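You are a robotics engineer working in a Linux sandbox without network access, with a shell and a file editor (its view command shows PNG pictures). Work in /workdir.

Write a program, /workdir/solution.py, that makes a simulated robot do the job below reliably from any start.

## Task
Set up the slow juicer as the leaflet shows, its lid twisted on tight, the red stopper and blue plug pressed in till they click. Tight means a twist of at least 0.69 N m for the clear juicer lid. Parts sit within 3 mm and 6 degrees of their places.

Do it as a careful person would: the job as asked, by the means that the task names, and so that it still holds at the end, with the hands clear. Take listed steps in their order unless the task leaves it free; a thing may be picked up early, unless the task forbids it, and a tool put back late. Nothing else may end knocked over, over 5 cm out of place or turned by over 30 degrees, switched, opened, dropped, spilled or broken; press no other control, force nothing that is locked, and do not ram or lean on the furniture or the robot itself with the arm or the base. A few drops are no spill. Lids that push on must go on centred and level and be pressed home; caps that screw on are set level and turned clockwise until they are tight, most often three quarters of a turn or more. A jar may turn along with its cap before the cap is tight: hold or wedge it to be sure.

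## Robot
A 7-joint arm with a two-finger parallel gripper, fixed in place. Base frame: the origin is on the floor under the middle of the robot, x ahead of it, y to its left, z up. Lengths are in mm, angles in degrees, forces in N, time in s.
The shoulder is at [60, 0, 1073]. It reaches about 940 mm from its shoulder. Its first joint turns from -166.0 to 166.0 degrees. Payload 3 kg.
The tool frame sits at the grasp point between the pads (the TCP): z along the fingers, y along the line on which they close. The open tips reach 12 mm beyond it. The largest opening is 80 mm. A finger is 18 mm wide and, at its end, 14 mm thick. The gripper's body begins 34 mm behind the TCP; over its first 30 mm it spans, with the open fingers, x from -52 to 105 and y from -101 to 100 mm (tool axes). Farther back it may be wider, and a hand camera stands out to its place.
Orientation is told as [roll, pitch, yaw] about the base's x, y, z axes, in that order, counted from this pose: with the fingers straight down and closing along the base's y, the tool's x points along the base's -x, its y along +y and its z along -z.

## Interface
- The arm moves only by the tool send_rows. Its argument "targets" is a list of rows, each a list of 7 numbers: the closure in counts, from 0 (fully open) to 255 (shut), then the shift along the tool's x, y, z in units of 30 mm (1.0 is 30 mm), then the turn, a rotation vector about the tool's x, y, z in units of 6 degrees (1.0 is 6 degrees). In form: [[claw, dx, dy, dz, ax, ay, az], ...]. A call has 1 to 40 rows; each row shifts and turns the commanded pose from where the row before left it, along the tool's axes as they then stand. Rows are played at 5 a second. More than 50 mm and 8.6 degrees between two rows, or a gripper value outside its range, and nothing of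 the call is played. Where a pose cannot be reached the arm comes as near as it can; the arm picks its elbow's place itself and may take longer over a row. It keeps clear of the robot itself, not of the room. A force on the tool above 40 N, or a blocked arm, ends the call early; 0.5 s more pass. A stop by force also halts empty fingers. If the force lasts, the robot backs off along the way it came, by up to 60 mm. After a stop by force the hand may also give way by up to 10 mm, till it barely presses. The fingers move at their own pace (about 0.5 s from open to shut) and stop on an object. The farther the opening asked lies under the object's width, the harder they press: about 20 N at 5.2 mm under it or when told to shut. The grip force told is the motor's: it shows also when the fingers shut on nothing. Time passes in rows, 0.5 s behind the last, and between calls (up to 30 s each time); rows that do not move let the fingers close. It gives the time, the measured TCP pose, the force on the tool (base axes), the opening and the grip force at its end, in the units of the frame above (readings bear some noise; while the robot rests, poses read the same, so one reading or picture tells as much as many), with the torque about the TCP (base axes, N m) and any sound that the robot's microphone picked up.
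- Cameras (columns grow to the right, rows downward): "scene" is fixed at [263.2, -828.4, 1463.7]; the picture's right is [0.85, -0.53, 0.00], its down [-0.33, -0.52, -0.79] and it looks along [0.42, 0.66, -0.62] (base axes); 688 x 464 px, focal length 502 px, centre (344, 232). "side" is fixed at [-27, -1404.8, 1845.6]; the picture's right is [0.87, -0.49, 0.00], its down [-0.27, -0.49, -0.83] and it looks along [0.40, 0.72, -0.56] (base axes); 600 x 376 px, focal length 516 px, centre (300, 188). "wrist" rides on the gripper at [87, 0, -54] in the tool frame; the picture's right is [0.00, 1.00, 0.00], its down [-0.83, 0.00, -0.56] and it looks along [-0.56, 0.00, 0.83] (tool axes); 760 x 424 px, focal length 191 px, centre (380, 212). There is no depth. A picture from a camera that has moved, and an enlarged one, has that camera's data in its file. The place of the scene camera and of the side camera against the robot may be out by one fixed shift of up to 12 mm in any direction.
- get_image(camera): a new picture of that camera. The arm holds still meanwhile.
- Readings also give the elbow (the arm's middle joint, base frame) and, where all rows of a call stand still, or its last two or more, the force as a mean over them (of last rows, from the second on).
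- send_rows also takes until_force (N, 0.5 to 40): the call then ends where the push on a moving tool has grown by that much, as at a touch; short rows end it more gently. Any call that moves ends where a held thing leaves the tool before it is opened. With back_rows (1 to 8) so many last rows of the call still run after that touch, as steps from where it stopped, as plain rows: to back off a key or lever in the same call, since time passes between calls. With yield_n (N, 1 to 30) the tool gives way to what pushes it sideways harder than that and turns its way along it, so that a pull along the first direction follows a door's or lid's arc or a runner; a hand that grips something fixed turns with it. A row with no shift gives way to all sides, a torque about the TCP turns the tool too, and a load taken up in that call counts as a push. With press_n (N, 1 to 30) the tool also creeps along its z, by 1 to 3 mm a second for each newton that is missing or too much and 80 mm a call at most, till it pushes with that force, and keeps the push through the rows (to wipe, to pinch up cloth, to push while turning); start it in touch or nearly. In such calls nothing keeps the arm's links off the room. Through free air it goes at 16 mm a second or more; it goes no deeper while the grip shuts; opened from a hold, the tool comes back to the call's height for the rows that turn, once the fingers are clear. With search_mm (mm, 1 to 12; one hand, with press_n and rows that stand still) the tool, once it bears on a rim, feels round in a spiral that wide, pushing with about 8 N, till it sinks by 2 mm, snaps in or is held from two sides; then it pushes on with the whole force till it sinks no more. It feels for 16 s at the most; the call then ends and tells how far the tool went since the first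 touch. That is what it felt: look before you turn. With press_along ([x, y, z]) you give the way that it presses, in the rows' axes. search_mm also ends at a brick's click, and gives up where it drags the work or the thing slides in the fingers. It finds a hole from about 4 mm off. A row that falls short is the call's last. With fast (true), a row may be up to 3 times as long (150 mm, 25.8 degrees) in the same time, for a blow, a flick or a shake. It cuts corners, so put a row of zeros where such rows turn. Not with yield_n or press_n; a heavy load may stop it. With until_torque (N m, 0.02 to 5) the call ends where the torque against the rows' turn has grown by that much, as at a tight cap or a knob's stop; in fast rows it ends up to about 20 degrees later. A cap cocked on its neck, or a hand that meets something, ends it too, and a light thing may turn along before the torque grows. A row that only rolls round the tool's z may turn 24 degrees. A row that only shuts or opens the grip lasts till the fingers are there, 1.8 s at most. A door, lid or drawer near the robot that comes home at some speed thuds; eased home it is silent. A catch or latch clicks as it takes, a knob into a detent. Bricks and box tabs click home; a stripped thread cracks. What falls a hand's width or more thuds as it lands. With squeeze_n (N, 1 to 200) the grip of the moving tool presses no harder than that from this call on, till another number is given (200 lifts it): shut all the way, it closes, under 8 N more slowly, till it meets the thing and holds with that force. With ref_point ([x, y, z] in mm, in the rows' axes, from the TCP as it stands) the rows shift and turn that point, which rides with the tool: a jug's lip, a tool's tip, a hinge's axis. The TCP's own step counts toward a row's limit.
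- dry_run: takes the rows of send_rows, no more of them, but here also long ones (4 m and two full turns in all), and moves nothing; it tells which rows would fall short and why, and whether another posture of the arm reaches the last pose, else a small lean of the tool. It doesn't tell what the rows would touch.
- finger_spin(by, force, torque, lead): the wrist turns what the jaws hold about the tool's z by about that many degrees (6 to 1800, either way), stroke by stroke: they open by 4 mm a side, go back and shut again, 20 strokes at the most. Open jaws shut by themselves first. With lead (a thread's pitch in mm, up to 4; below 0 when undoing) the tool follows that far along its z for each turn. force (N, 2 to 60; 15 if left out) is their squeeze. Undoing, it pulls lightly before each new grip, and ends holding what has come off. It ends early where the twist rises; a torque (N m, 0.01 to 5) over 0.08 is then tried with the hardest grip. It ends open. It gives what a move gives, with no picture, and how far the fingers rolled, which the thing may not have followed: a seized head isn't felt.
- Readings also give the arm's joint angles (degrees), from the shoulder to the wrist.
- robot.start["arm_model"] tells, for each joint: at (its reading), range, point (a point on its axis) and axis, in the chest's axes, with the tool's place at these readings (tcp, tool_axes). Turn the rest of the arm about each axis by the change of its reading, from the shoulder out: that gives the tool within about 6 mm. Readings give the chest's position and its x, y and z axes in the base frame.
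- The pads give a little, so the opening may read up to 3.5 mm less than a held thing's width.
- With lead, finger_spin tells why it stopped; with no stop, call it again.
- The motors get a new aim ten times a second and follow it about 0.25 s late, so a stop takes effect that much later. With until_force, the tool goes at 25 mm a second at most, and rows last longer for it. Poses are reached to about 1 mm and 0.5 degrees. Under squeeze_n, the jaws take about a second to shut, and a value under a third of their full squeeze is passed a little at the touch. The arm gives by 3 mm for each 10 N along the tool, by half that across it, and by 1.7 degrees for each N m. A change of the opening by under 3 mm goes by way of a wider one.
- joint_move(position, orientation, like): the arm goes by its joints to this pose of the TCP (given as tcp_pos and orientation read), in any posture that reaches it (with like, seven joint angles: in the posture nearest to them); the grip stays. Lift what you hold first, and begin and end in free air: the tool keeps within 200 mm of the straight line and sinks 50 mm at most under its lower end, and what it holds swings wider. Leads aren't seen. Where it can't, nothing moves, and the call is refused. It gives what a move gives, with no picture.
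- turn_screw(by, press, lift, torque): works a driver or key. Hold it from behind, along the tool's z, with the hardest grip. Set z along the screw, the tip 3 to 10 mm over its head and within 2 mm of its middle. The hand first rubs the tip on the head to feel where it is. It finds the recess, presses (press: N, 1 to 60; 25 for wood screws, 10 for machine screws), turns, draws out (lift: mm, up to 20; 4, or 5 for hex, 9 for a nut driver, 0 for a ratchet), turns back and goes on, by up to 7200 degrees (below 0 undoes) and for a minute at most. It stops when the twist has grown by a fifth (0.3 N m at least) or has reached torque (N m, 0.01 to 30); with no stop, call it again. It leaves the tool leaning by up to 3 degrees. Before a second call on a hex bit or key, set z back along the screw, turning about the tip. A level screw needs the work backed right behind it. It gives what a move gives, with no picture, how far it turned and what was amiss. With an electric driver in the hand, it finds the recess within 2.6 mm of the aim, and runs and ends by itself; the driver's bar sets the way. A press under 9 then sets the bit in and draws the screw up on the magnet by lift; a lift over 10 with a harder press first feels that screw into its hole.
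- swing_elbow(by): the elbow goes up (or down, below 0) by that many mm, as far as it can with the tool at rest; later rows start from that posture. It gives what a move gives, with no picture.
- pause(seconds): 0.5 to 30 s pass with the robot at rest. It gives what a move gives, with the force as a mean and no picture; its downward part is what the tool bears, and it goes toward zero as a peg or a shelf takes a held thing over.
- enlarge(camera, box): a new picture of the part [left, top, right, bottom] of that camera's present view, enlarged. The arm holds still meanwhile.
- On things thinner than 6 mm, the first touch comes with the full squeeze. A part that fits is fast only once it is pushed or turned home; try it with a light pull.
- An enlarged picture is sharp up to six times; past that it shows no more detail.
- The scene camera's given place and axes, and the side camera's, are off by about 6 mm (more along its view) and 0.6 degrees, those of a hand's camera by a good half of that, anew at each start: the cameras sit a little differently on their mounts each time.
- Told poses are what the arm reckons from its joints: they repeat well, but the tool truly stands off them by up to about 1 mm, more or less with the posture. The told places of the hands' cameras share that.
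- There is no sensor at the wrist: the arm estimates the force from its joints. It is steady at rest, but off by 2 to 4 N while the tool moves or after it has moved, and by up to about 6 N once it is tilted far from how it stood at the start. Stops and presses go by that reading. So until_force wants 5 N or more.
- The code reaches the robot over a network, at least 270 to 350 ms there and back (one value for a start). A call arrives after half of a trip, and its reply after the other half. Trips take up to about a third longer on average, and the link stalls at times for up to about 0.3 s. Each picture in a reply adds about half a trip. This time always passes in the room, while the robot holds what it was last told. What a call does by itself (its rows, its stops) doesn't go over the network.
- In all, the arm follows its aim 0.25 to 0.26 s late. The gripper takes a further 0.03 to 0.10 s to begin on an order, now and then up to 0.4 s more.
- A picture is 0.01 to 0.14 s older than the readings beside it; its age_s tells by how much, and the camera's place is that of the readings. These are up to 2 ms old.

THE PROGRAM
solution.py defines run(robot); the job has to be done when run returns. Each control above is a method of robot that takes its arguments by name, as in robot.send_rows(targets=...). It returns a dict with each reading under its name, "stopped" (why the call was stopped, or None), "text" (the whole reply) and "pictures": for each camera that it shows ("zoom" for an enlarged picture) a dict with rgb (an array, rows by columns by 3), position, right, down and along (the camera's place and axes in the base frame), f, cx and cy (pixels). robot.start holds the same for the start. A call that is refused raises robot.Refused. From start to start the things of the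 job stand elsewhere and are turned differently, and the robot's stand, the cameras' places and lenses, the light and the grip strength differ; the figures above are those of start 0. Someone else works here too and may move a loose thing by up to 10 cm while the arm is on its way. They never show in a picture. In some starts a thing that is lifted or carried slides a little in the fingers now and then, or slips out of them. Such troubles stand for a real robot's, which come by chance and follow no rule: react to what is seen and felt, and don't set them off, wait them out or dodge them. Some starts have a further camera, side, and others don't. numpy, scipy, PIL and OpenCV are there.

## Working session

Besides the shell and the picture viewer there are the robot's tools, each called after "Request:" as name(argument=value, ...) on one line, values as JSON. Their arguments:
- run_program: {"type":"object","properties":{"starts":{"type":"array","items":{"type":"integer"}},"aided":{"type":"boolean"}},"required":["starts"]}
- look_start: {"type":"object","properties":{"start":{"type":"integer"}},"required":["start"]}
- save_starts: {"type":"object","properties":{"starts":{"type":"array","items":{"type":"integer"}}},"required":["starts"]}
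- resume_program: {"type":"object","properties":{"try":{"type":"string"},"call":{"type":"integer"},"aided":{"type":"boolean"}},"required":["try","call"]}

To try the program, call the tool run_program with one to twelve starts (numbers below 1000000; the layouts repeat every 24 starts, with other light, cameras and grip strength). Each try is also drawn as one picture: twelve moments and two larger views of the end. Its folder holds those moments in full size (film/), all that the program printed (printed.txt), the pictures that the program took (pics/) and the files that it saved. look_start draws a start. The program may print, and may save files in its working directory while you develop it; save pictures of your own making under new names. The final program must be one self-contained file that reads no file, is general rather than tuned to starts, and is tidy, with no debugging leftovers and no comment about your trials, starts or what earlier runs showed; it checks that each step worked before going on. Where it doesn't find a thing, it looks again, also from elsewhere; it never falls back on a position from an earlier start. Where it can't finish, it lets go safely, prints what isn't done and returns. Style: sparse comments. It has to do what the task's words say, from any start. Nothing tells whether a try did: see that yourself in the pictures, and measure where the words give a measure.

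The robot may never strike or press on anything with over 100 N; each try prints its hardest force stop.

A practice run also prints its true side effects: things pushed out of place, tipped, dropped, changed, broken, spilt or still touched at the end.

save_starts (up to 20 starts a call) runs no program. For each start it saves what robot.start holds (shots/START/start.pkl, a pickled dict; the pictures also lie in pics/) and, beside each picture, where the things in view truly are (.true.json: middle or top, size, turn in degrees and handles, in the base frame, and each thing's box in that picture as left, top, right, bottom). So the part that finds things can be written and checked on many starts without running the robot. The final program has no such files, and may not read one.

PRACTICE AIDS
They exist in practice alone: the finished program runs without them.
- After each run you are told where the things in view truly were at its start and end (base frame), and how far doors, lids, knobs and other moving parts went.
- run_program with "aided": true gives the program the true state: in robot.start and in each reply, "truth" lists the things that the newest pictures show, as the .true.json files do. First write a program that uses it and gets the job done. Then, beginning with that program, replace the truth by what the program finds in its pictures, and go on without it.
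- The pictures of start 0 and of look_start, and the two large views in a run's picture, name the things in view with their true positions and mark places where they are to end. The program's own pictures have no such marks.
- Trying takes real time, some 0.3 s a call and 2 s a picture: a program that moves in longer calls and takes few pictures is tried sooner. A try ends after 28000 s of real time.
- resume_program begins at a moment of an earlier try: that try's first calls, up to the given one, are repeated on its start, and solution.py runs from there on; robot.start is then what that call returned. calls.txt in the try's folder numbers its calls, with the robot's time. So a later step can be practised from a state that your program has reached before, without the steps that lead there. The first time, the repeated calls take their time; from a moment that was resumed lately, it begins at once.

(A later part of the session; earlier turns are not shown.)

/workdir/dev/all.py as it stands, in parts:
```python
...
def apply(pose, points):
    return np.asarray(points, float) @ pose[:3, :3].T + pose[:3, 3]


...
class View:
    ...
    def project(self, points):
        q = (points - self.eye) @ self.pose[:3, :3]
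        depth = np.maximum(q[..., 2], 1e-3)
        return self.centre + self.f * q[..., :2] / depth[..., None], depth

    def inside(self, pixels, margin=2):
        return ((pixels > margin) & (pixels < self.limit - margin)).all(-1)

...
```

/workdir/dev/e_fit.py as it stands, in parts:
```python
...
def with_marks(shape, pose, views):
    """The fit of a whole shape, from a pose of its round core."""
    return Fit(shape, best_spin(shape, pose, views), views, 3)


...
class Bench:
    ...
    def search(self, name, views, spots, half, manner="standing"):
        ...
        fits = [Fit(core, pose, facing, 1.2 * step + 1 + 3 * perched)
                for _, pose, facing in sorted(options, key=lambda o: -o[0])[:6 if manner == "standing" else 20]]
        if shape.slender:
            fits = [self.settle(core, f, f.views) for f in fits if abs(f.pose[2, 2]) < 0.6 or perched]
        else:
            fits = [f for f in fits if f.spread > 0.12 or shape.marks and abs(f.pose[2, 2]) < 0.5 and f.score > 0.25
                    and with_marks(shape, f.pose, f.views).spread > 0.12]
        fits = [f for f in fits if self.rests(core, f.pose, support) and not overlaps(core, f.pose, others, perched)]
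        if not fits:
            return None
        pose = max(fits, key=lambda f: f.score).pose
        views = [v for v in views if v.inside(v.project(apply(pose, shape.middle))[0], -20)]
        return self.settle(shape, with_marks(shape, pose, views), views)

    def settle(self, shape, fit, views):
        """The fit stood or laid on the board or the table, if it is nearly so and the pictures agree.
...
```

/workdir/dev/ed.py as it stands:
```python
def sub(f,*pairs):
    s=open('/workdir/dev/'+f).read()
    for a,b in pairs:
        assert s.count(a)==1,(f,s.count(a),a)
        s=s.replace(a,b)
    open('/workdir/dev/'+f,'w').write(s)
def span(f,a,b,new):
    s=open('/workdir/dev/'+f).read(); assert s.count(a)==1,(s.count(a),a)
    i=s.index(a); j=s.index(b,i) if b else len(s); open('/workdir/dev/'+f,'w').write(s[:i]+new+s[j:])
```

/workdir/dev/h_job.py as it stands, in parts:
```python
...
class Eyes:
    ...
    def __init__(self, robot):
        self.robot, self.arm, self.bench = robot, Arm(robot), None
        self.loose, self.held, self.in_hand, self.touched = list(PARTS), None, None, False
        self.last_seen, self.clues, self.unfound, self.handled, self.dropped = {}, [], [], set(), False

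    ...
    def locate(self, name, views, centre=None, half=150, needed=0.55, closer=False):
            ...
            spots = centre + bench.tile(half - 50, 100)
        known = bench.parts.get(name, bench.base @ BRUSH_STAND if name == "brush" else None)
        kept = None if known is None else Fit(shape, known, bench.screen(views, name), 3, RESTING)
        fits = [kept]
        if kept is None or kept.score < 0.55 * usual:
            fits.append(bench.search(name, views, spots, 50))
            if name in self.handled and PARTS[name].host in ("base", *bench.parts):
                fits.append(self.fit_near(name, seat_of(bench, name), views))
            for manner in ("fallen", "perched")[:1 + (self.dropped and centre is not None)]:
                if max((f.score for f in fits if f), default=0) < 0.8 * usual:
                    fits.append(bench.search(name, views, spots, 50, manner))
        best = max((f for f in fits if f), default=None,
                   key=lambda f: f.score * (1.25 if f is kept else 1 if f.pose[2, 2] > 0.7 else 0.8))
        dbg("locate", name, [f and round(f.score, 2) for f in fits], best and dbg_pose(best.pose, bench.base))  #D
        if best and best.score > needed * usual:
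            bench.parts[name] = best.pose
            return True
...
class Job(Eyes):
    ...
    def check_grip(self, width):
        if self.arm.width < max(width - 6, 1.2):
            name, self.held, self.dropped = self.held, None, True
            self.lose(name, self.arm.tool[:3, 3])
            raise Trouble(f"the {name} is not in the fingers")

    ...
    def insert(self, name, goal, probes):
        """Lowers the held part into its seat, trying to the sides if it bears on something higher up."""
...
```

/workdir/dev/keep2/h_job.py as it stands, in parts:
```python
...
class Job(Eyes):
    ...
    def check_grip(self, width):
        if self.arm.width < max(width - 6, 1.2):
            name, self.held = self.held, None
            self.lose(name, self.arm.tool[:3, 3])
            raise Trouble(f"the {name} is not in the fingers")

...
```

```bash
cd /workdir/dev && sed -n 268,298p h_job.py; cat x8.py; cat b.sh
```

```text
        return fit.pose @ inv(pose)

    def fit_near(self, name, seat, views):
        """The best fit of a part that may also be perched over its seat."""
        shape, options = SHAPES[name], []
        fit = Fit(shape, seat, views, 3, springs(0.7, 5, lever=-shape.middle) if name == "brush" else springs(5, 5))
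        offsets = np.vstack([grid(8, 4) + z * EZ for z in range(0, PARTS[name].entry + 6, 3)])
        for lean in [np.eye(4)] + [turn(axis, tilt) for axis in ring(1, 8) for tilt in (8, 18)]:
            scores = rough_scores(shape, seat @ lean, offsets, views, 2.0)
            options.append((scores.max(), moved(seat @ lean, offsets[scores.argmax()])))
        other = max((Fit(shape, pose, views, 4) for _, pose in sorted(options, key=lambda o: -o[0])[:4]),
                    key=lambda f: f.score)
        return other if other.score > (1.6 if name == "brush" else 1.15) * fit.score else fit

    def see_seated(self, name, seat, most_mm=3.2, most_degrees=5.5):
        """True if a part sits in its seat, looking also from elsewhere if in doubt; its pose is noted as seen."""
        shape, bench, usual = SHAPES[name], self.bench, PARTS[name].usual
        views = bench.screen([self.look(around(shape, seat, 14))], name)
        fit = Fit(shape, seat, views, 3, springs(5, 5))
        mm, degrees = mismatch(shape, fit.pose, seat)
        dbg("  seated", name, fit.score / usual, fit.seen, dbg_pose(fit.pose, seat)); dbg_view(name + " seated", views[0], [(shape, fit.pose)])  #D
        if mm > 0.7 * most_mm or degrees > 0.65 * most_degrees or fit.score < 0.75 * usual or name == "brush":
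            views.append(self.overlook(1.6 * bench.local(seat[:3, 3])[0], points=around(shape, seat, 25)))
            fit = self.fit_near(name, seat, bench.screen(views, name))
            mm, degrees = mismatch(shape, fit.pose, seat)
            dbg("  seated again", name, fit.scores / usual, dbg_pose(fit.pose, seat)); dbg_view(name + " again", views[1], [(shape, fit.pose)])  #D
        if fit.seen.max() > 0.25 and fit.score < 0.45 * usual:
            self.lose(name, seat[:3, 3], views)
            return False
        if mm > most_mm or degrees > most_degrees:
            bench.parts[name] = fit.pose
import pickle,glob
CASES={'052_start12':'drum','052_start7':'drum','052_start16':'lid','052_start20':'brush'}
def run(robot):
    t=robot.start['t']
    for r,name in CASES.items():
        calls=[float(l.split()[1]) for l in open(f'/workdir/runs/{r}/calls.txt')]
        L=[l for l in open(f'/workdir/runs/{r}/log.txt') if l.startswith('    . ')]
        if any(abs(float(l.split()[1])-t)<0.6 and norm(np.array(eval(l[l.index('['):l.index(']')+1]))-robot.start['tcp_pos'])<3 for l in L): break
    else: raise SystemExit('no case')
    M=pickle.load(open(f'/workdir/runs/{r}/meta.pkl','rb')); k=[k for k,m in enumerate(M) if m['t']>t+.3][0]
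    job=dbg_resume(robot,r,k); job.dropped=True; job.handled={n for n in PARTS if n not in job.loose}|{name}
    if name not in job.bench.parts: job.last_seen[name]=job.arm.tool[:3,3]
    print(r,k,job.loose)
    work=job.work_on; count={}
    def limited(n):
        count[n]=count.get(n,0)+1
        if count[n]>6 or name not in job.loose and n not in ('juice beaker','pulp beaker','sieve'): raise Stuck('enough')
        return work(n)
    job.work_on=limited; job.learn_bench=lambda:[]; s=job.survey
    def once():
        job.survey=s; return []
    job.survey=once; job.find_all=lambda v:None
    try:
        job.set_up(); print("set up",job.lid_tight)
    except (Stuck,Trouble) as t: print("stopped",t,job.loose)
#!/bin/sh
cd /workdir/dev
cat a_geom.py b_shape.py c_models.py d_view.py e_fit.py f_arm.py g_plan.py h_job.py > all.py
if [ "$1" = clean ]; then grep -v '#D$' all.py > ../solution.py; else cat all.py z_debug.py "$@" > ../solution.py; fi
python3 -c "import ast;ast.parse(open('/workdir/solution.py').read())"
```

```bash
cd /workdir/dev && cat d_view.py f_arm.py
```

```text
# ---------------------------------------------------------------- pictures

def within(values, limits, softness):
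    return np.clip(0.5 + np.minimum(values - limits[0], limits[1] - values) / softness, 0, 1)


class View:
    """One picture with its camera, prepared for edge and colour look-ups."""

    def __init__(self, picture, tool=None, mount=None):
        self.rgb, self.f, self.tool = np.ascontiguousarray(picture["rgb"]), picture["f"], tool
        self.centre = np.array([picture["cx"], picture["cy"]]) - 0.5
        axes = np.array([picture["right"], picture["down"], picture["along"]], float).T
        self.pose = frame(axes, picture["position"]) if tool is None else tool @ mount
        self.error = 8.0 if tool is None else 0.5
        self.limit = np.array(self.rgb.shape[1::-1]) - 1
        self.hand, self.screens, self.maps = [], [], {}
        tone = cv2.GaussianBlur(np.sqrt(self.rgb.astype(np.float32) + 12), (0, 0), 1.0)
        gx, gy = cv2.Scharr(tone, -1, 1, 0) / 32, cv2.Scharr(tone, -1, 0, 1) / 32
        tensor = np.dstack([(gx * gx).sum(2), (gx * gy).sum(2), (gy * gy).sum(2)])
        noise = np.quantile(tensor[::3, ::3, 0] + tensor[::3, ::3, 2], 0.3)
        self.tensor = tensor / np.float32(max(noise, 2e-4))

    @property
    def eye(self):
        return self.pose[:3, 3]

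    def project(self, points):
        q = (points - self.eye) @ self.pose[:3, :3]
        depth = np.maximum(q[..., 2], 1e-3)
        return self.centre + self.f * q[..., :2] / depth[..., None], depth

    def inside(self, pixels, margin=2):
        return ((pixels > margin) & (pixels < self.limit - margin)).all(-1)

    def cells(self, points):
        """Row and column of each point, and whether it is in the picture."""
        pixels = self.project(points)[0]
        at = np.clip(pixels + 0.5, 0, self.limit).astype(int)
        return at[..., 1], at[..., 0], self.inside(pixels)

    def unscreened(self, points):
        free = np.ones(len(points), bool)
        if len(points):
            rays = unit(points - self.eye)
            for shape, pose in self.screens:
                offset = apply(pose, shape.middle) - self.eye
                if norm(np.cross(rays, offset)).min() < shape.size:
                    back = inv(pose)
                    free &= ~shape.hides(apply(back, points), apply(back, self.eye))
        return free

    def colour(self, name):
        """How well each pixel agrees with a colour, from 0 to 1."""
        if "hsv" not in self.maps:
            smooth = cv2.GaussianBlur(self.rgb, (0, 0), 1.0).astype(np.float32)
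            hsv = cv2.cvtColor(smooth + 3, cv2.COLOR_RGB2HSV)
            hsv[..., 0], hsv[..., 2] = wrap(hsv[..., 0] - 140) + 140, hsv[..., 2] / np.quantile(hsv[::4, ::4, 2], 0.8)
            self.maps["hsv"] = hsv.astype(np.float16)
        if name not in self.maps:
            agree = 1.0
            for channel, (limits, softness) in enumerate(zip(COLOURS[name], (6, 0.08, 0.12))):
                if limits:
                    agree = agree * within(self.maps["hsv"][..., channel].astype(np.float32), limits, softness)
            self.maps[name] = agree.astype(np.float16)
        return self.maps[name]

    def edge_distance(self):
        """Pixels to the nearest edge, for each of eight edge directions."""
        if "edges" not in self.maps:
            xx, xy, yy = np.moveaxis(self.tensor, 2, 0)
            size, way = np.minimum(np.hypot(xx - yy, 2 * xy) ** 0.5 * 50, 2e4), np.arctan2(2 * xy, xx - yy) / 2
            edges = cv2.Canny((size * np.cos(way)).astype(np.int16), (size * np.sin(way)).astype(np.int16),
                              130, 220, L2gradient=True) > 0
            gaps = [cv2.distanceTransform(np.uint8(~edges | (np.abs(wrap(way - k * np.pi / 8, np.pi)) > 0.33)),
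                                          cv2.DIST_L2, 3) for k in range(8)]
            self.maps["edges"] = np.minimum(gaps, 250).astype(np.float16)
        return self.maps["edges"]

    def edges(self, shape, pose):
        """The shape's visible edge points: place, pixel, normal in the picture, pixels per mm of shift."""
        points, tangents = shape.edges(apply(inv(pose), self.eye))
        points, tangents = apply(pose, points), tangents @ pose[:3, :3].T
        pixels, depth = self.project(points)
        run = self.project(points + 0.1 * tangents)[0] - pixels
        keep = self.inside(pixels) & (norm(run) * depth / self.f > 0.02) & self.unscreened(points)
        points, pixels, depth, normals = points[keep], pixels[keep], depth[keep], unit(run[keep, ::-1] * [-1, 1])
        slope = np.c_[normals * self.f, -((pixels - self.centre) * normals).sum(1)] / depth[:, None]
        return points, pixels, normals, slope @ self.pose[:3, :3].T

    def crossings(self, pixels, normals, reach):
        """Strength (0 to 1) and exact offset of the picture's edges along each normal."""
        steps = np.arange(-reach - 1, reach + 2)
        at = (pixels[:, None] + steps[:, None] * normals[:, None]).astype(np.float32)
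        xx, xy, yy = np.moveaxis(cv2.remap(self.tensor, at, None, cv2.INTER_LINEAR), 2, 0)
        nx, ny = normals[:, :1], normals[:, 1:]
        across = np.maximum(xx * nx * nx + 2 * xy * nx * ny + yy * ny * ny, 0)
        size = np.sqrt(across)
        low, mid, high = size[:, :-2], size[:, 1:-1], size[:, 2:]
        power = np.maximum(across - 6 * (xx + yy - across), 0)[:, 1:-1]
        strength = np.where((mid > low) & (mid >= high), power / (power + 16), 0)
        return strength, steps[1:-1] + np.clip(0.5 * (low - high) / np.minimum(low + high - 2 * mid, -1e-6), -0.5, 0.5)

    def hues(self, shape, pose, offsets, most=70):
        """Colour agreement, and the share of the shape in view, for each offset of the pose."""
        points, colours = shape.patches(apply(inv(pose), self.eye), most)
        points = apply(pose, points)
        free = self.unscreened(points)
        rows, columns, inside = self.cells(points + offsets[:, None])
        inside = inside & free
        agree = np.zeros(inside.shape)
        for name in set(colours):
            mine = colours == name
            agree[:, mine] = self.colour(name)[rows[:, mine], columns[:, mine]]
        seen = inside.sum(1)
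        return (agree * inside).sum(1) / np.maximum(seen, 1), seen / max(len(points), 1)

    def outlines(self, shape, pose, offsets, tolerance, most=80):
        """How nearly the shape's edges lie on picture edges of their direction, for each offset of the pose."""
        points, _, normals, slope = self.edges(shape, pose)
        if len(points) < 6:
            return np.zeros(len(offsets))
        pick = np.linspace(0, len(points) - 1, min(most, len(points))).astype(int)
        way = np.round(np.arctan2(normals[pick, 1], normals[pick, 0]) * 8 / np.pi).astype(int)
        rows, columns, inside = self.cells(points[pick] + offsets[:, None])
        width = max(tolerance * np.median(norm(slope)), 1.5)
        near, cross = (np.exp(-0.5 * (self.edge_distance()[k % 8, rows, columns].astype(np.float32) / width) ** 2)
                       for k in (way, way + 4))
        return ((near - 0.4 * cross) * inside).sum(1) / (inside.sum(1) + 4)


# ---------------------------------------------------------------- the arm

DOWN = frame(np.diag([-1.0, 1.0, -1.0]))
MOUNT = frame(np.array([[0, 1, 0], [-0.8272, 0, -0.5619], [-0.5619, 0, 0.8272]]).T, (87, 0, -53))
SHOULDER = np.array([60.0, 0.0, 1073.0])
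UPPER_ARM, FOREARM, WRIST_OFFSET, WRIST_TO_TCP = 326.6, 392.8, 88.0, 207.0


def posture(tools):
    """Stretch (mm), the three wrist angles, and wrist and elbow places for tool poses, with the elbow up."""
    z = tools[..., :3, 2]
    hub = tools[..., :3, 3] - WRIST_TO_TCP * z - SHOULDER
    forearm = unit(hub * [1, 1, 0])
    level = np.cross(EZ, forearm)
    for _ in range(8):
        hinge, along = unit(np.cross(forearm, z)), (forearm * z).sum(-1, keepdims=True)
        side = np.where(((hinge * level).sum(-1, keepdims=True) < -0.3) & (along > 0.87), -1, 1)
        link = side * unit(forearm - along * z)
        wrist = hub - WRIST_OFFSET * link
        stretch, out = norm(wrist), unit(wrist * [1, 1, 0])
        cos = (stretch ** 2 + FOREARM ** 2 - UPPER_ARM ** 2) / (2 * stretch * FOREARM)
        pitch = (np.arcsin(wrist[..., 2] / stretch) - np.arccos(np.clip(cos, -1, 1)))[..., None]
        forearm = unit(forearm + out * np.cos(pitch - 0.2116) + EZ * np.sin(pitch - 0.2116))
    hinge, level = side * unit(np.cross(forearm, z)), np.cross(EZ, out)
    roll = np.degrees(np.arctan2((np.cross(level, hinge) * forearm).sum(-1), (level * hinge).sum(-1)))
    bend = side[..., 0] * np.degrees(np.arccos(np.clip((forearm * z).sum(-1), -1, 1)))
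    spin = np.degrees(np.arctan2((link * tools[..., :3, 1]).sum(-1), -(link * tools[..., :3, 0]).sum(-1)))
    elbow = wrist - FOREARM * (out * np.cos(pitch) + EZ * np.sin(pitch))
    return stretch, roll, bend, wrap(spin + 45) - 45, wrist + SHOULDER, elbow + SHOULDER


def strain(tools):
    """0 for an easy posture, 1 at the limit of what the arm does well."""
    stretch, roll, bend, spin, _, _ = posture(tools)
    return np.max([(stretch - 660) / 56, (330 - stretch) / 80, (np.abs(roll) - 60) / 50,
                   np.maximum((40 - bend) / 55, 0) ** 0.6, (np.abs(spin + 45) - 120) / 34], axis=0)


def aimed(position, yaw, lean=(0, 0)):
    """A tool pose: fingers down, turned by yaw, then their tips swung toward lean (x, y in degrees)."""
    tip = Rotation.from_rotvec(np.radians([lean[1], -lean[0], 0])).as_matrix()
    return frame(tip @ (turn(EZ, yaw) @ DOWN)[:3, :3], position)


def attitude(tool):
    """Yaw, counted on the side that the wrist can turn through, and lean of a tool pose."""
    z = tool[:3, 2]
    upright = swing(z, -EZ) @ tool
    outward = heading(tool[:3, 3] - SHOULDER)
    _, roll, _, spin, _, _ = posture(tool)
    near = outward - spin - roll * 0.85
    return near + wrap(heading(-upright[:3, 0]) - near), unit(z[:2]) * angle(z, -EZ)


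def between(a, b, step=40.0, degrees=8.0):
    """Poses along the straight way from a to b, without a."""
    (yaw_a, lean_a), (yaw_b, lean_b) = attitude(a), attitude(b)
    if turn_between(a, b) < 20:
        yaw_b = yaw_a + wrap(yaw_b - yaw_a)
    yawed, leaned = abs(yaw_b - yaw_a), norm(lean_b - lean_a)
    skew = np.sin(np.radians(max(norm(lean_a), norm(lean_b))))
    swept = np.sqrt(yawed ** 2 + leaned ** 2 + 2 * skew * yawed * leaned)
    count = int(max(1, np.ceil(norm(b[:3, 3] - a[:3, 3]) / step), np.ceil(swept / degrees)))
    return [aimed(a[:3, 3] + s * (b[:3, 3] - a[:3, 3]), yaw_a + s * (yaw_b - yaw_a), lean_a + s * (lean_b - lean_a))
            for s in np.arange(1, count + 1) / count]


class Arm:
    def __init__(self, robot):
        self.robot, self.claw, self.mount, self.heard = robot, 0.0, MOUNT, ""
        self.note(robot.start)

    def note(self, reply):
        """Takes over the readings of a reply; False if something stopped the call."""
        self.reply = reply
        dbg_reply(self, reply)  #D
        self.tool = frame(Rotation.from_euler("xyz", reply["orientation"], degrees=True).as_matrix(),
                          reply["tcp_pos"]) @ DOWN
        self.width = reply["grip_width"]
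        self.heard += str(reply.get("heard") or "")
        return not reply["stopped"]

    def play(self, steps, **options):
        """Plays steps (shift in mm and turn in degrees, tool axes) on from the commanded pose."""
        rows = [[self.claw, *map(float, np.divide(step, [30, 30, 30, 6, 6, 6]))] for step in steps]
        return self.note(self.robot.send_rows(targets=rows, **options))

    def follow(self, poses, **options):
        for first in range(0, len(poses), 40):
            steps = [inv(a) @ b for a, b in zip([self.tool, *poses[first:]], poses[first:first + 40])]
            if not self.play([[*s[:3, 3], *Rotation.from_matrix(s[:3, :3]).as_rotvec(degrees=True)] for s in steps],
                             **options):
                return False
        return True

    def go(self, goal, step=40.0, **options):
        return self.follow(between(self.tool, goal, step, min(8.0, step)), **options)

    def nudge(self, offset, count=1):
        """Shifts the commanded pose (base axes), whether or not the tool has kept up with it."""
        return self.play([[*offset @ self.tool[:3, :3] / count, 0, 0, 0]] * count)

    def feel(self, goal, step, force, slack):
        """Moves until a touch, and on with more force if that came early; gives the mm still to go."""
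        for limit in (force, force + 4):
            self.go(goal, step, until_force=limit)
            left = norm(goal[:3, 3] - self.tool[:3, 3])
            if left < slack:
                break
        return left

    def straighten(self):
        """Brings the arm back to its elbow-up posture with the tool where it is."""
        _, roll, bend, spin, wrist, elbow = posture(self.tool)
        joints, outward = self.reply["joint angles"], heading(wrist - SHOULDER)
        if abs(joints[4] - roll) > 70 or abs(joints[0] - outward) > 25:
            pitch = 90 - angle(elbow - SHOULDER, (wrist - SHOULDER) * [1, 1, 0])
            like = [outward, pitch - 14.6, 0, joints[3], float(roll), float(bend), float(spin)]
            with contextlib.suppress(self.robot.Refused):
                self.note(self.robot.joint_move(position=self.reply["tcp_pos"], orientation=self.reply["orientation"],
                                                like=like))
        if norm(self.reply["elbow"] - elbow) > 70:
            with contextlib.suppress(self.robot.Refused):
                self.note(self.robot.swing_elbow(by=float(max(elbow[2] - self.reply["elbow"][2], 10))))

    def set_claw(self, opening):
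        self.claw = float(np.clip(255 * (1 - opening / 80), 0, 255))

    def grip(self, opening, **options):
        self.set_claw(opening)
        self.follow([self.tool], **options)

    def look(self, points=None):
        """A picture from the hand camera, enlarged on the points."""
        box = [141, 0, 619, 267]
        if points is not None:
            q = apply(inv(self.tool @ self.mount), points)
            pixels = np.clip([380, 212] + 191 * q[:, :2] / np.maximum(q[:, 2:], 10), 0, [760, 424])
            zoom = np.clip((np.array([760, 424]) / (np.ptp(pixels, axis=0) + 8)).min(), 1, 6)
            half = np.array([380, 212]) / zoom
            middle = np.clip((pixels.min(0) + pixels.max(0)) / 2, half, [760, 424] - half)
            box = [int(round(v)) for v in (*middle - half, *middle + half)]
        return View(self.robot.enlarge(camera="wrist", box=box)["pictures"]["zoom"], self.tool, self.mount)
```

```bash
cd /workdir/dev && cat g_plan.py
```

```text
# ---------------------------------------------------------------- grips and clearance

class Part:
    """How a part is held and where it goes.

    It is gripped at a radius where it is width wide; each grip is a height on the part and how far that point lies
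    ahead of the TCP. It may slide by play mm before it leaves the fingers. It sits at seat in the frame of its host
    and first meets that entry mm higher. Its fits score about usual. A tight part is let go proud mm over its seat
    and then pressed home.
    """

    def __init__(self, radius, width, grips, host, seat, entry, usual, proud=0, clicks=False, play=15):
        self.radius, self.width, self.grips, self.usual, self.play = radius, width, grips, usual, play
        self.host, self.seat, self.entry, self.proud, self.clicks = host, shift(*seat), entry, proud, clicks


PARTS = {
    "juice beaker": Part(0, 57, ((47, 2), (47, 7)), "base", (-101, 0, 8), 4, 0.45),
    "pulp beaker": Part(0, 57, ((47, 2), (47, 7)), "base", (101, 0, 8), 4, 0.6),
    "sieve": Part(0, 59, ((24, 5), (24, 7.5), (24, 10)), "juice beaker", (0, 0, 40), 18, 0.65),
    "drum": Part(53, 4, ((44, 2), (50, 6.5)), "base", (0, 0, 80), 36, 0.47),
    "stopper": Part(0, 18, ((18, 5), (18, 7), (18, 9.5), (21, 7), (12, 8)), "drum", (-88, 0, 34), 8, 0.6, 4, True),
    "plug": Part(0, 24, ((18, 5), (18, 7), (18, 9.5), (21, 7), (12, 8)), "drum", (86, 0, 34), 8, 0.6, 4, True),
    "seal": Part(0, 34, ((10, 4), (10, 6), (10, 8), (10, 10)), "base", (0, 0, 86), 50, 0.6, 12),
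    "wiper": Part(47.2, 5.3, ((59, 4.5), (59, 7.5)), "drum", (0, 0, 6), 50, 0.6),
    "strainer": Part(41.8, 3.8, ((71, 6.5), (71, 9)), "drum", (0, 0, 6), 64, 0.58),
    "auger": Part(0, 24, ((77, 2), (77, 7)), "base", (0, 0, 98), 64, 0.48),
    "lid": Part(0, 48, ((82, 2), (82, 7)), "drum", (0, 0, 48.3), 48, 0.4),
    "hopper": Part(43.9, 4, ((37, 6.5), (37, 9), (39, 9)), "lid", (0, 0, 82), 14, 0.52),
    "pusher": Part(0, 26, ((68, 2), (68, 7)), "hopper", (0, 0, -20), 62, 0.55),
    "brush": Part(0, 12, ((66, 2), (66, 6), (66, 9), (61, 11.2), (59, 13.2)), "base", (68, -54, 8), 26, 0.45, play=42),
}
# radius, width and further grips for a part that has fallen over
SPARE_GRIPS = {
    "juice beaker": (0, 54, ((11, 2), (11, 7), (29, 7))), "pulp beaker": (0, 54, ((11, 2), (11, 7), (29, 7))),
    "wiper": (47.2, 5.3, ((4, 4.5), (4, 7.5))), "strainer": (0, 67, ((6, 2), (6, 7))),
    "auger": (0, 50, ((30, 2), (30, 9), (10, 9))), "lid": (55.4, 8, ((6, 2), (6, 7))),
    "hopper": (0, 56, ((6, 5), (6, 8))), "pusher": (0, 40, ((26, 2), (26, 9), (9, 9))),
    "brush": (0, 10, ((76, 9), (36, 9), (8, 9))),
}
# distances from the axis at which a lying part is held by its two ends
END_GRIPS = {"stopper": (5, 8), "plug": (5, 8), "wiper": (48,)}
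SPINS = np.array([turn(EZ, a) for a in range(0, 360, 10)])
LEANS = (0, 10, 20, 32, 45, 60, 80, 100, 125, 150, 180)
ODD_LEANS = (5, 15, 26, 38, 52, 66, 72, 85, 90, 95, 104, 108, 112, 116, 120, 133, 141, 160, 170)


def hand_boxes(opening, shut=80):
    """Corners of the hand's boxes on its +y side: the finger on its way to shut, then body, camera and wrist."""
    y, inner = opening / 2, min(opening, shut) / 2
    return np.array([[(-9, inner, -7), (9, y + 14, 12)], [(-10, inner, -21), (10, y + 20, -7)],
                     [(-11, inner, -34), (11, y + 26, -21)], [(-24, 0, -60), (24, 101, -34)],
                     [(-32, 0, -145), (32, 103, -60)], [(73, 0, -85), (110, 17, -36)], [(0, 0, -100), (90, 14, -56)],
                     [(-54, 0, -100), (0, 19, -41)], [(-48, 0, -290), (48, 48, -130)]], float)


def hand_shape(opening):
    return Shape(*(Block(None, low * [1, side, 1], high * [1, side, 1])
                   for low, high in hand_boxes(opening)[:4] for side in (-1, 1)), step=30)


def box_corners(box, poses):
    corners = np.array([(x, side * y, z) for x in box[:, 0] for y in box[:, 1] for z in box[:, 2] for side in (-1, 1)])
    return corners @ poses[:, :3, :3].transpose(0, 2, 1) + poses[:, None, :3, 3]


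def near(points, spots, reach):
    low, high = spots.reshape(-1, 3).min(0) - reach, spots.reshape(-1, 3).max(0) + reach
    return points[((points > low) & (points < high)).all(1)]


def box_gaps(boxes, poses, points, reach=26):
    """For each pose and box, the distance to the nearest point, up to reach; the boxes are mirrored in y."""
    gaps, back = np.full((len(poses), len(boxes)), float(reach)), inv(poses).astype(np.float32)
    for k, box in enumerate(boxes.astype(np.float32)):
        close = near(points, box_corners(box, poses), reach).astype(np.float32)
        if len(close):
            local = back[:, :3, :3] @ close.T + back[:, :3, 3:]
            local[:, 1] = np.abs(local[:, 1])
            local -= np.clip(local, box[0, :, None], box[1, :, None])
            gaps[:, k] = np.minimum(np.sqrt(np.einsum("nip,nip->np", local, local).min(1)), reach)
    return gaps


class Room:
    """The free space round the things on the bench, the named part left out."""

    def __init__(self, bench, name=None):
        self.bench = bench
        things = bench.things([name]) + [(LEAFLET, bench.leaflet)]
        points = np.vstack([apply(pose, shape.cloud) for shape, pose in things])
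        cells = np.round(points / 3.5).astype(int) @ [1, 10 ** 3, 10 ** 6]
        self.points = points[np.unique(cells, return_index=True)[1]]

    def headroom(self, points):
        """Distance of points from the board, the table, and the leaflet with its stand."""
        x, y, z = np.moveaxis(self.bench.local(points), -1, 0)
        board = np.max([np.abs(x) - 420, np.abs(y + 60) - 170, z], axis=0)
        u, v, w = np.moveaxis(apply(inv(self.bench.leaflet), points), -1, 0)
        leaflet = np.max([np.abs(u) - 210, 0.5 * w - 0.866 * v, w - 260], axis=0) - 6
        return np.min([board, z + BOARD - TABLE, leaflet], axis=0)

    def gaps(self, tools, opening, shut=80):
        """Clearance of each of the hand's boxes, and of the arm behind it, for each tool pose."""
        boxes = hand_boxes(opening, shut)
        corners = np.stack([box_corners(box, tools) for box in boxes], 1)
        hand = np.minimum(box_gaps(boxes, tools, self.points), self.headroom(corners).min(2))
        wrist, elbow = posture(tools)[4:]
        links = wrist[:, None] + np.array([0, 0.2, 0.4, 0.6])[:, None] * (elbow - wrist)[:, None]
        arm, points = self.headroom(links).min(1), near(self.points, links, 110)[::4]
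        if len(points):
            arm = np.minimum(arm, norm(links[:, :, None] - points).min((1, 2)))
        return np.c_[hand, arm - 70]

    def spins(self, shape, goal, final):
        """The spins in which a part may stand at a goal: those of its symmetry, or all that leave it free."""
        if final or not shape.marks:
            return range(0, len(SPINS), shape.period // 10 or 1)
        close = near(self.points, goal[:3, 3], shape.size + 50)
        return [k for k, spin in enumerate(SPINS) if (shape.distance(apply(inv(goal @ spin), close)) > 12).all()]

    def cost(self, tools, width, opening, offsets):
        """The cost of working at each tool pose, passing through the offsets (base axes) from it."""
        path = np.repeat(tools[:, None], offsets.shape[1], 1)
        path[..., :3, 3] += offsets
        effort = strain(path).max(1)
        lean = np.degrees(np.arccos(np.clip(-tools[:, 2, 2], -1, 1)))
        cost = np.where((effort < 1) & (lean < 84), 3 * effort ** 2 + 6 * effort ** 6 + (lean / 45) ** 2, np.inf)
        alive = np.flatnonzero(cost < np.inf)
        if len(alive):
            gaps = self.gaps(path[alive].reshape(-1, 4, 4), opening, width)
            gaps = gaps.reshape(len(alive), offsets.shape[1], -1).min(1)
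            crowding = 2 * np.exp(-gaps / [2, 3, 3, 6, 8, 8, 8, 6, 10, 15]).sum(1) + 6 * np.exp(-gaps[:, 3:] / 2).sum(1)
            cost[alive] += np.where((gaps > [0.6, 1, 1, 1, 1, 1.5, 1.5, 1, 3, 5]).all(1), crowding, np.inf)
        return cost


def ways_in(tools):
    """Offsets that the hand passes when it comes along its fingers and leaves upward."""
    stations = (0, 0), (22, 0), (45, 0), (0, 35), (45, 60)
    return np.stack([-back * tools[:, :3, 2] + up * EZ for back, up in stations], 1)


class Hold:
    """A tool pose in a part's frame, the part's width between the fingers, and how poor a grip that is."""

    def __init__(self, pose, width, cost=0.0):
        self.pose, self.width, self.cost = pose, width, cost


def holds_at(name, radius, width, grips, spare=False):
    """The holds at one place on a part; leans between the usual ones are a last resort."""
    leans = sorted({wrap(side * a) for a in (*LEANS, *ODD_LEANS) for side in (1, -1) if a >= 45 * spare}, key=abs)
    for flip, lean, (height, depth) in itertools.product((0, 180) if radius else (0,), leans, grips):
        pose = shift(0, radius, height) @ DOWN @ turn(EZ, flip) @ turn(EY, lean) @ shift(z=-depth)
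        gaps = box_gaps(hand_boxes(width + 8), pose[None], SHAPES[name].cloud)[0]
        end_on = name == "brush" and angle(apply(pose, MOUNT[:3, 3]) - height * EZ, EZ) < 30
        if gaps[0] > 0.4 and gaps[1:3].min() > 1 and gaps[3:].min() > 4:
            cost = min(abs(lean) / 25, 3) + 0.3 * (depth - grips[0][1]) + 4 * end_on
            yield Hold(pose, width, cost + 10 * (abs(lean) in ODD_LEANS) + 5 * (spare and abs(lean) < 125))


@functools.cache
def holds(name):
    """The ways to hold a part, best first."""
    part, shape = PARTS[name], SHAPES[name]
    found = list(holds_at(name, part.radius, part.width, part.grips))
    if name in SPARE_GRIPS:
        found += holds_at(name, *SPARE_GRIPS[name], spare=True)
    for side, depth in itertools.product((90, -90), END_GRIPS.get(name, ())):
        pose = shift(*shape.middle) @ turn(EX, side) @ shift(z=-depth)
        found.append(Hold(pose, shape.height, 4 + 0.3 * min(depth, 8)))
    return sorted(found, key=lambda hold: hold.cost)


class Move:
    """A part, a hold on it, the opening to come with, and the pose in which it is to be let go."""

    def __init__(self, cost=np.inf, name=None, hold=None, opening=80, goal=None, final=False):
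        self.cost, self.name, self.hold, self.opening, self.goal, self.final = cost, name, hold, opening, goal, final

    def plus(self, cost):
        return Move(self.cost + cost, self.name, self.hold, self.opening, self.goal, self.final)


def cheapest(*moves):
    return min(moves, key=lambda move: move.cost)


def seat_of(bench, name):
    part = PARTS[name]
    return (bench.base if part.host == "base" else bench.parts[part.host]) @ part.seat


def drop_costs(room, name, hold, goal, final):
    """The cost of letting a part go at the goal, for each spin of the hold about the part's axis."""
    part = PARTS[name]
    drops = moved(goal, (max(part.proud - 4, 0) if final else 3 * (goal[2, 2] < 0.7)) * EZ) @ SPINS @ hold.pose
    if final and part.clicks and apply(hold.pose, [(-9, 0, 12), (9, 0, 12)])[:, 2].min() < 8:
        return np.full(len(SPINS), np.inf)
    rise = np.tile([0, 0, part.entry + part.play if final else 15], (len(drops), 1, 1))
    return room.cost(drops, hold.width, hold.width + 8, np.concatenate([ways_in(drops), rise], 1))


def plan_move(bench, name, goals=None):
    """The best single move of a part to its seat, or else to one of the goals."""
    room, final, best = Room(bench, name), goals is None, Move()
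    shape = SHAPES[name]
    goals = [(goal, room.spins(shape, goal, final)) for goal in ([seat_of(bench, name)] if final else goals)]
    for hold in holds(name):
        if hold.cost > best.cost:
            break
        picks, openings = bench.parts[name] @ SPINS @ hold.pose, (min(hold.width + 18, 80), hold.width + 8)
        taking = hold.cost + np.array([room.cost(picks, hold.width, opening, ways_in(picks)) + 1.5 * k
                                       for k, opening in enumerate(openings)])
        if shape.marks:
            taking[:, box_gaps(hand_boxes(openings[0]), SPINS @ hold.pose, shape.marks.cloud).min(1) < 0.4] = np.inf
        taking += 4 * sum(np.einsum("nij,ij->n", picks[:, :3, :3], failed[:3, :3]) > 2.85
                          for failed in bench.failed.get(name, ())) ** 2
        for goal, spins in goals:
            if taking.min() >= best.cost:
                break
            leaving = drop_costs(room, name, hold, goal, final)
            for k in spins:
                total = taking + np.roll(leaving, -k)
                wide, spin = np.unravel_index(total.argmin(), total.shape)
                best = cheapest(best, Move(total[wide, spin], name, Hold(SPINS[spin] @ hold.pose, hold.width),
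                                           openings[wide], goal @ SPINS[k], final))
    return best


def plan_drop(bench, name, hold, goals=None):
    """The best way to let go of a part that is in the hand: at its seat, or else at one of the goals."""
    room, final, best = Room(bench, name), goals is None, Move()
    for goal in [seat_of(bench, name)] if final else goals:
        costs = drop_costs(room, name, hold, goal, final)
        for k in room.spins(SHAPES[name], goal, final):
            best = cheapest(best, Move(costs[k], name, hold, 80, goal @ SPINS[k], final))
    return best


def open_spots(bench, name):
    """Two roomy, level places for a part, away from the edge if it may roll; the brush lies there."""
    radius = SHAPES[name].size if name == "brush" else SHAPES[name].core.radius
    spots = apply(bench.base, [(x, y, 0) for x in range(-500, 501, 20) for y in range(-220, 201, 20)])
    rim = spots[:, None] + ring(radius + 12, 12)
    level, reach = bench.ground(rim), norm((spots - SHOULDER)[:, :2])
    room = Room(bench, name)
    space = np.array([norm(room.points[::3, :2] - spot[:2]).min() for spot in spots]) - radius
    worth = np.minimum(space, 110) - 0.03 * norm(spots - bench.parts[name][:3, 3])
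    worth -= 0.4 * np.maximum(np.abs(reach - 570) - 110, 0)
    if bench.parts[name][2, 2] < 0.7:
        x, y, _ = bench.local(spots).T
        worth -= 0.6 * (np.maximum(np.abs(x) - 380, 0) + np.maximum(-100 - y, 0))
    worth -= 1000 * ((np.ptp(level, axis=1) > 0) | (room.headroom(spots + 40 * EZ) < 30)) + 500 * (space < 20)
    first = worth.argmax()
    second = np.where(norm(spots - spots[first]) > 120, worth, -np.inf).argmax()
    chosen = (first, second) if worth[second] > -300 else (first,)
    poses = [frame(bench.base[:3, :3], (*spots[k, :2], level[k, 0])) for k in chosen]
    return laid_down(name, poses, (-100, -130, -70)) if name == "brush" else poses


def laid_down(name, spots, ways=(-80, 0, 80, 150, -150), raised=0):
    """Poses of a part on its side at the spots, its top turned from outward and its foot raised by so many degrees."""
    shape, poses = SHAPES[name], []
    for spot in spots:
        for way in ways:
            pose = turn(EZ, heading(spot[:3, 3] - SHOULDER) + way) @ turn(EY, shape.lying + raised)
            pose = pose @ shift(*-shape.middle)
            poses.append(moved(pose, spot[:3, 3] - apply(pose, shape.hull)[:, 2].min() * EZ))
    return poses


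def cost_from(bench, name, spots):
    """The cost of seating a lying part, or else of standing it up at one of the spots first."""
    cost = plan_move(bench, name).cost
    return cost if cost < np.inf else min(plan_move(bench, name, spots).cost + 20, 80)


def plan_laying(bench, name, spots, due):
    """The best move that lays a part on its side; one that is due is laid so that it can be seated from there."""
    shape, on_head, best = SHAPES[name], bench.parts[name][2, 2] < -0.7, Move()
    after = [cost_from(bench.changed({name: flat}), name, spots) if due else 0 for flat in laid_down(name, spots)]
    for limit, penalty in ((min(after) + 5, 0), (np.inf, 10))[:1 + due]:
        for raised in (0, 12, 25) if on_head else (0,):
            goals = [goal for goal, cost in zip(laid_down(name, spots, raised=raised), after) if cost <= limit]
            best = cheapest(best, plan_move(bench, name, goals).plus(penalty + raised * shape.radius / 80))
        if best.name:
            return best.plus(max(min(after) - 15, 0))
    return plan_move(bench, name, laid_down(name, spots, (0,), 180 - shape.lying)).plus(80) if on_head else best


def plan_aside(bench, name, movable, depth=2):
    """The first move toward standing a part in the open, if need be after turning it or clearing its neighbours."""
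    spots, upright = open_spots(bench, name), bench.parts[name][2, 2]
    best = plan_move(bench, name, spots).plus(12 * (name == "brush")) if upright > -0.7 else Move()
    if best.cost > 22 and upright < 0.7 and name != "brush":
        best = cheapest(best, plan_laying(bench, name, spots, depth == 2 and name == movable[0]).plus(12))
    for other in movable if depth and best.cost > 8 else ():
        apart = norm((bench.parts[other] - bench.parts[name])[:2, 3]) - SHAPES[other].core.radius
        if other != name and apart < 115 and SHAPES[other].height > 35:
            rest = [n for n in movable if n != other]
            after = plan_aside(bench.changed({other: None}), name, rest, depth - 1).cost + 3
            move = plan_aside(bench, other, [n for n in rest if n != name], 0) if after < best.cost else Move()
            if move.name and norm((move.goal - bench.parts[other])[:2, 3]) > 50:
                best = cheapest(best, move.plus(after))
    return best


def plan_next(bench, name, loose):
    """The next move toward seating a part."""
    movable = [n for n in loose if n in bench.parts]
    if name in ("juice beaker", "pulp beaker", "drum"):
        future = bench.changed({name: seat_of(bench, name)})
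        for later in movable:
            if later not in (name, "brush") and norm((bench.parts[later] - future.parts[name])[:2, 3]) < 170:
                then = plan_aside(future, later, [n for n in movable if n != name]).cost
                if then > 8:
                    now = plan_aside(bench, later, movable)
                    if now.cost + 3 < then or 20 < now.cost < np.inf:
                        return now
    best = plan_move(bench, name)
    if best.cost < 7:
        return best
    ideal = plan_move(bench.changed({name: open_spots(bench, name)[0]}), name).cost
    if best.cost > ideal + 5:
        best = cheapest(best, plan_aside(bench, name, movable).plus(ideal + 4))
    return best


def within_reach(tool, least_bend=-15):
    """The pose, drawn toward or away from the shoulder until the arm holds it with ease."""
    for _ in range(40):
        stretch, _, bend, _, _, _ = posture(tool)
        if 280 < stretch < 706 and bend > least_bend:
            break
        tool = moved(tool, (-8 if stretch >= 706 else 8) * unit((tool[:3, 3] - SHOULDER) * [1, 1, 0]))
    return tool


def clearances(tools, room, opening, load):
    """The least gap round the hand and its load, a shape and its pose in the hand, for each tool pose."""
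    gaps = [room.gaps(tools, opening).min(1)]
    if load:
        hull, carried = load[0].hull, tools @ load[1]
        gaps.append(box_gaps(np.array([[hull.min(0) * [1, 0, 1], hull.max(0)]]), carried, room.points)[:, 0])
        gaps.append([room.headroom(apply(pose, hull)).min() for pose in carried])
    return np.min(gaps, axis=0)


def kept_low(start, crossing, room, opening, load):
    """The crossing, sunk toward the start's height for as long as the way is free, so that a load cannot fall far."""
    rise = crossing[0, 2, 3] - start[2, 3]
    track = [moved(start, rise * EZ), *between(moved(start, rise * EZ), crossing[0]), *crossing[1:]]
    poses, count = [crossing[0]] * (len(track) - len(crossing)) + list(crossing), len(track)
    for drop in np.linspace(0, rise, int(rise / 25) + 2)[1:]:
        lower = [within_reach(moved(pose, -drop * EZ), min(20, posture(pose)[2] - 2)) for pose in track[:count]]
        count = np.append(clearances(np.array(lower), room, opening, load) > 25, False).argmin()
        if count < 3:
            break
        poses[:count - 2] = lower[:count - 2]
    return poses


def plan_route(start, goal, room, opening, load=None):
    """Poses that rise, cross above everything and sink to the goal."""
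    best, level = None, max(start[2, 3], goal[2, 3])
    for height in level + np.arange(0, 300, 25):
        a, b = (within_reach(moved(p, (height - p[2, 3]) * EZ)) if height > p[2, 3] else p for p in (start, goal))
        crossing, least_bend = np.array([a, *between(a, b)]), min(22, posture(a)[2], posture(b)[2]) - 2
        crossing[1:-1] = np.reshape([within_reach(p, least_bend) for p in crossing[1:-1]], (-1, 4, 4))
        gap = clearances(crossing, room, opening, load).min()
        if best is None or gap > best[0] + 3:
            best = gap, crossing
        if gap > 25:
            break
    path = [start]
    for pose in [*(kept_low(start, best[1], room, opening, load) if load else best[1]), goal]:
        if norm(pose[:3, 3] - path[-1][:3, 3]) > 0.01 or turn_between(pose, path[-1]) > 0.01:
            path += between(path[-1], pose, 45.0, 8.4)
    return path[1:]
```

```bash
cd /workdir/dev && cat > /tmp/e60.py <<'EOF'
import sys; sys.path.insert(0,'/workdir/dev')
from ed import *
sub('e_fit.py',
("""        if not fits:
            return None
        pose = max(fits, key=lambda f: f.score).pose
        views = [v for v in views if v.inside(v.project(apply(pose, shape.middle))[0], -20)]
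        return self.settle(shape, with_marks(shape, pose, views), views)
""","""        for fit in sorted(fits, key=lambda f: -f.score):
            showing = [v for v in views if v.inside(v.project(apply(fit.pose, shape.middle))[0], -20)]
            if showing:
                return self.settle(shape, with_marks(shape, fit.pose, showing), showing)
        return None
"""))
sub('h_job.py',
("self.handled, self.dropped = {}, [], [], set(), False","self.handled, self.dropped = {}, [], [], set(), set()"),
("[:1 + (self.dropped and centre is not None)]","[:1 + (name in self.dropped and centre is not None)]"),
("""            name, self.held, self.dropped = self.held, None, True
""","""            name, self.held = self.held, None
            self.dropped.add(name)
"""))
EOF
python3 /tmp/e60.py && sed -i 's/job.dropped=True/job.dropped={name}/' x8.py && grep -n "dropped" *.py | grep -v "^all.py" ; ./b.sh x8.py
```

```text
h_job.py:43:        self.last_seen, self.clues, self.unfound, self.handled, self.dropped = {}, [], [], set(), set()
h_job.py:136:            for manner in ("fallen", "perched")[:1 + (name in self.dropped and centre is not None)]:
h_job.py:312:            self.dropped.add(name)
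h_job.py:547:            if self.dropped and "drum" in self.loose:
x7.py:13:            raise Trouble("dropped")
x8.py:11:    job=dbg_resume(robot,r,k); job.dropped={name}; job.handled={n for n in PARTS if n not in job.loose}|{name}
```

Request:
resume_program(try="052_start12", call=120)

```text
start 12: the program ran to its end; ended at 386 s after 29 calls; force stops 0; side effects: none; picture: runs/057_start12/film.png
truly, at the start (base frame, mm): clear juice beaker middle [337.0, 460.0, 791.0], turned -32.0 degrees; black pulp beaker middle [648.0, 213.0, 791.0], turned -33.0 degrees; green froth sieve middle [582.0, 159.0, 776.0], turned 58.0 degrees; clear juicing drum middle [438.0, 792.0, 788.0], turned 174.0 degrees; yellow shaft seal middle [366.0, 356.0, 764.0], turned -174.0 degrees; white wiper frame middle [222.0, 703.0, 794.0], turned -60.0 degrees; gold strainer basket middle [305.0, 572.0, 800.0], turned -128.0 degrees; brown auger middle [496.0, 260.0, 805.0], turned -152.0 degrees; red hopper middle [911.0, 161.0, 771.0], turned -168.0 degrees; black pusher middle [758.0, -13.0, 789.0], turned -65.0 degrees; orange cleaning brush middle [515.0, 317.0, 818.0], turned -45.0 degrees; clear juicer lid middle [761.0, 339.0, 810.0], turned -45.0 degrees; red spout stopper middle [754.0, 222.0, 774.0], turned -25.0 degrees; blue pulp plug middle [486.0, 416.0, 774.0], turned 112.0 degrees
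truly, at the end (base frame, mm): clear juice beaker middle [507.0, 552.0, 799.0], turned -1.0 degrees; black pulp beaker middle [650.0, 408.0, 799.0], turned -108.0 degrees; green froth sieve middle [508.0, 552.0, 824.0], turned -103.0 degrees; clear juicing drum middle [578.0, 480.0, 870.0], turned -43.0 degrees; yellow shaft seal middle [366.0, 356.0, 764.0], turned -174.0 degrees; white wiper frame middle [222.0, 703.0, 794.0], turned -60.0 degrees; gold strainer basket middle [305.0, 572.0, 800.0], turned -128.0 degrees; brown auger middle [496.0, 260.0, 805.0], turned -152.0 degrees; red hopper middle [911.0, 161.0, 771.0], turned -168.0 degrees; black pusher middle [758.0, -13.0, 789.0], turned -65.0 degrees; orange cleaning brush middle [515.0, 317.0, 818.0], turned -45.0 degrees; clear juicer lid middle [761.0, 339.0, 810.0], turned -45.0 degrees; red spout stopper middle [754.0, 222.0, 774.0], turned -25.0 degrees; blue pulp plug middle [486.0, 416.0, 774.0], turned 112.0 degrees; juicer motor base middle [578.0, 479.0, 820.0], turned -45.0 degrees; beige prep board middle [536.0, 437.0, 767.0], turned -45.0 degrees
052_start12 36 ['drum', 'stopper', 'plug', 'seal', 'wiper', 'strainer', 'auger', 'lid', 'hopper', 'pusher', 'brush']
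stopped enough ['stopper', 'plug', 'seal', 'wiper', 'strainer', 'auger', 'lid', 'hopper', 'pusher', 'brush']
```

```bash
cd /workdir/dev && ./b.sh clean && python3 lint.py; awk 'length>120' ../solution.py; wc ../solution.py; grep -n "dbg\|open(\|pickle" ../solution.py; cp ../solution.py keep/solution_058.py; mkdir -p keep3; cp a_geom.py b_shape.py c_models.py d_view.py e_fit.py f_arm.py g_plan.py h_job.py keep3/
```

```text
outlines 204 unused {'step', 'eye'}
outlines 240 unused {'step', 'eye'}
skin 243 unused {'step'}
attrs never read set()
undefined set()
['        print("The juicer is set up." if job.lid_tight else "Not done: the lid did not get tight; all else is set up.")', '        print(f"Stopped, as {trouble}. Not done: {\', \'.join(job.loose) or \'moving the hand clear\'}.")']
['# ---------------------------------------------------------------- geometry', '# ---------------------------------------------------------------- solids', '# hue, saturation, and brightness relative to the bright part of the picture', '# ---------------------------------------------------------------- the parts', '# ---------------------------------------------------------------- pictures', '# ---------------------------------------------------------------- fitting', '# ---------------------------------------------------------------- the arm', '# ---------------------------------------------------------------- grips and clearance', '# radius, width and further grips for a part that has fallen over', '# distances from the axis at which a lying part is held by its two ends', '# ---------------------------------------------------------------- the job', '# torque to stop at (N m), degrees a row, rows; quick strokes get more twist out of a weak grip', '# The hand turns back at a stop from a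 quick stroke, so that ends with the pads sliding clockwise.']
  1955  12726 100573 ../solution.py
```

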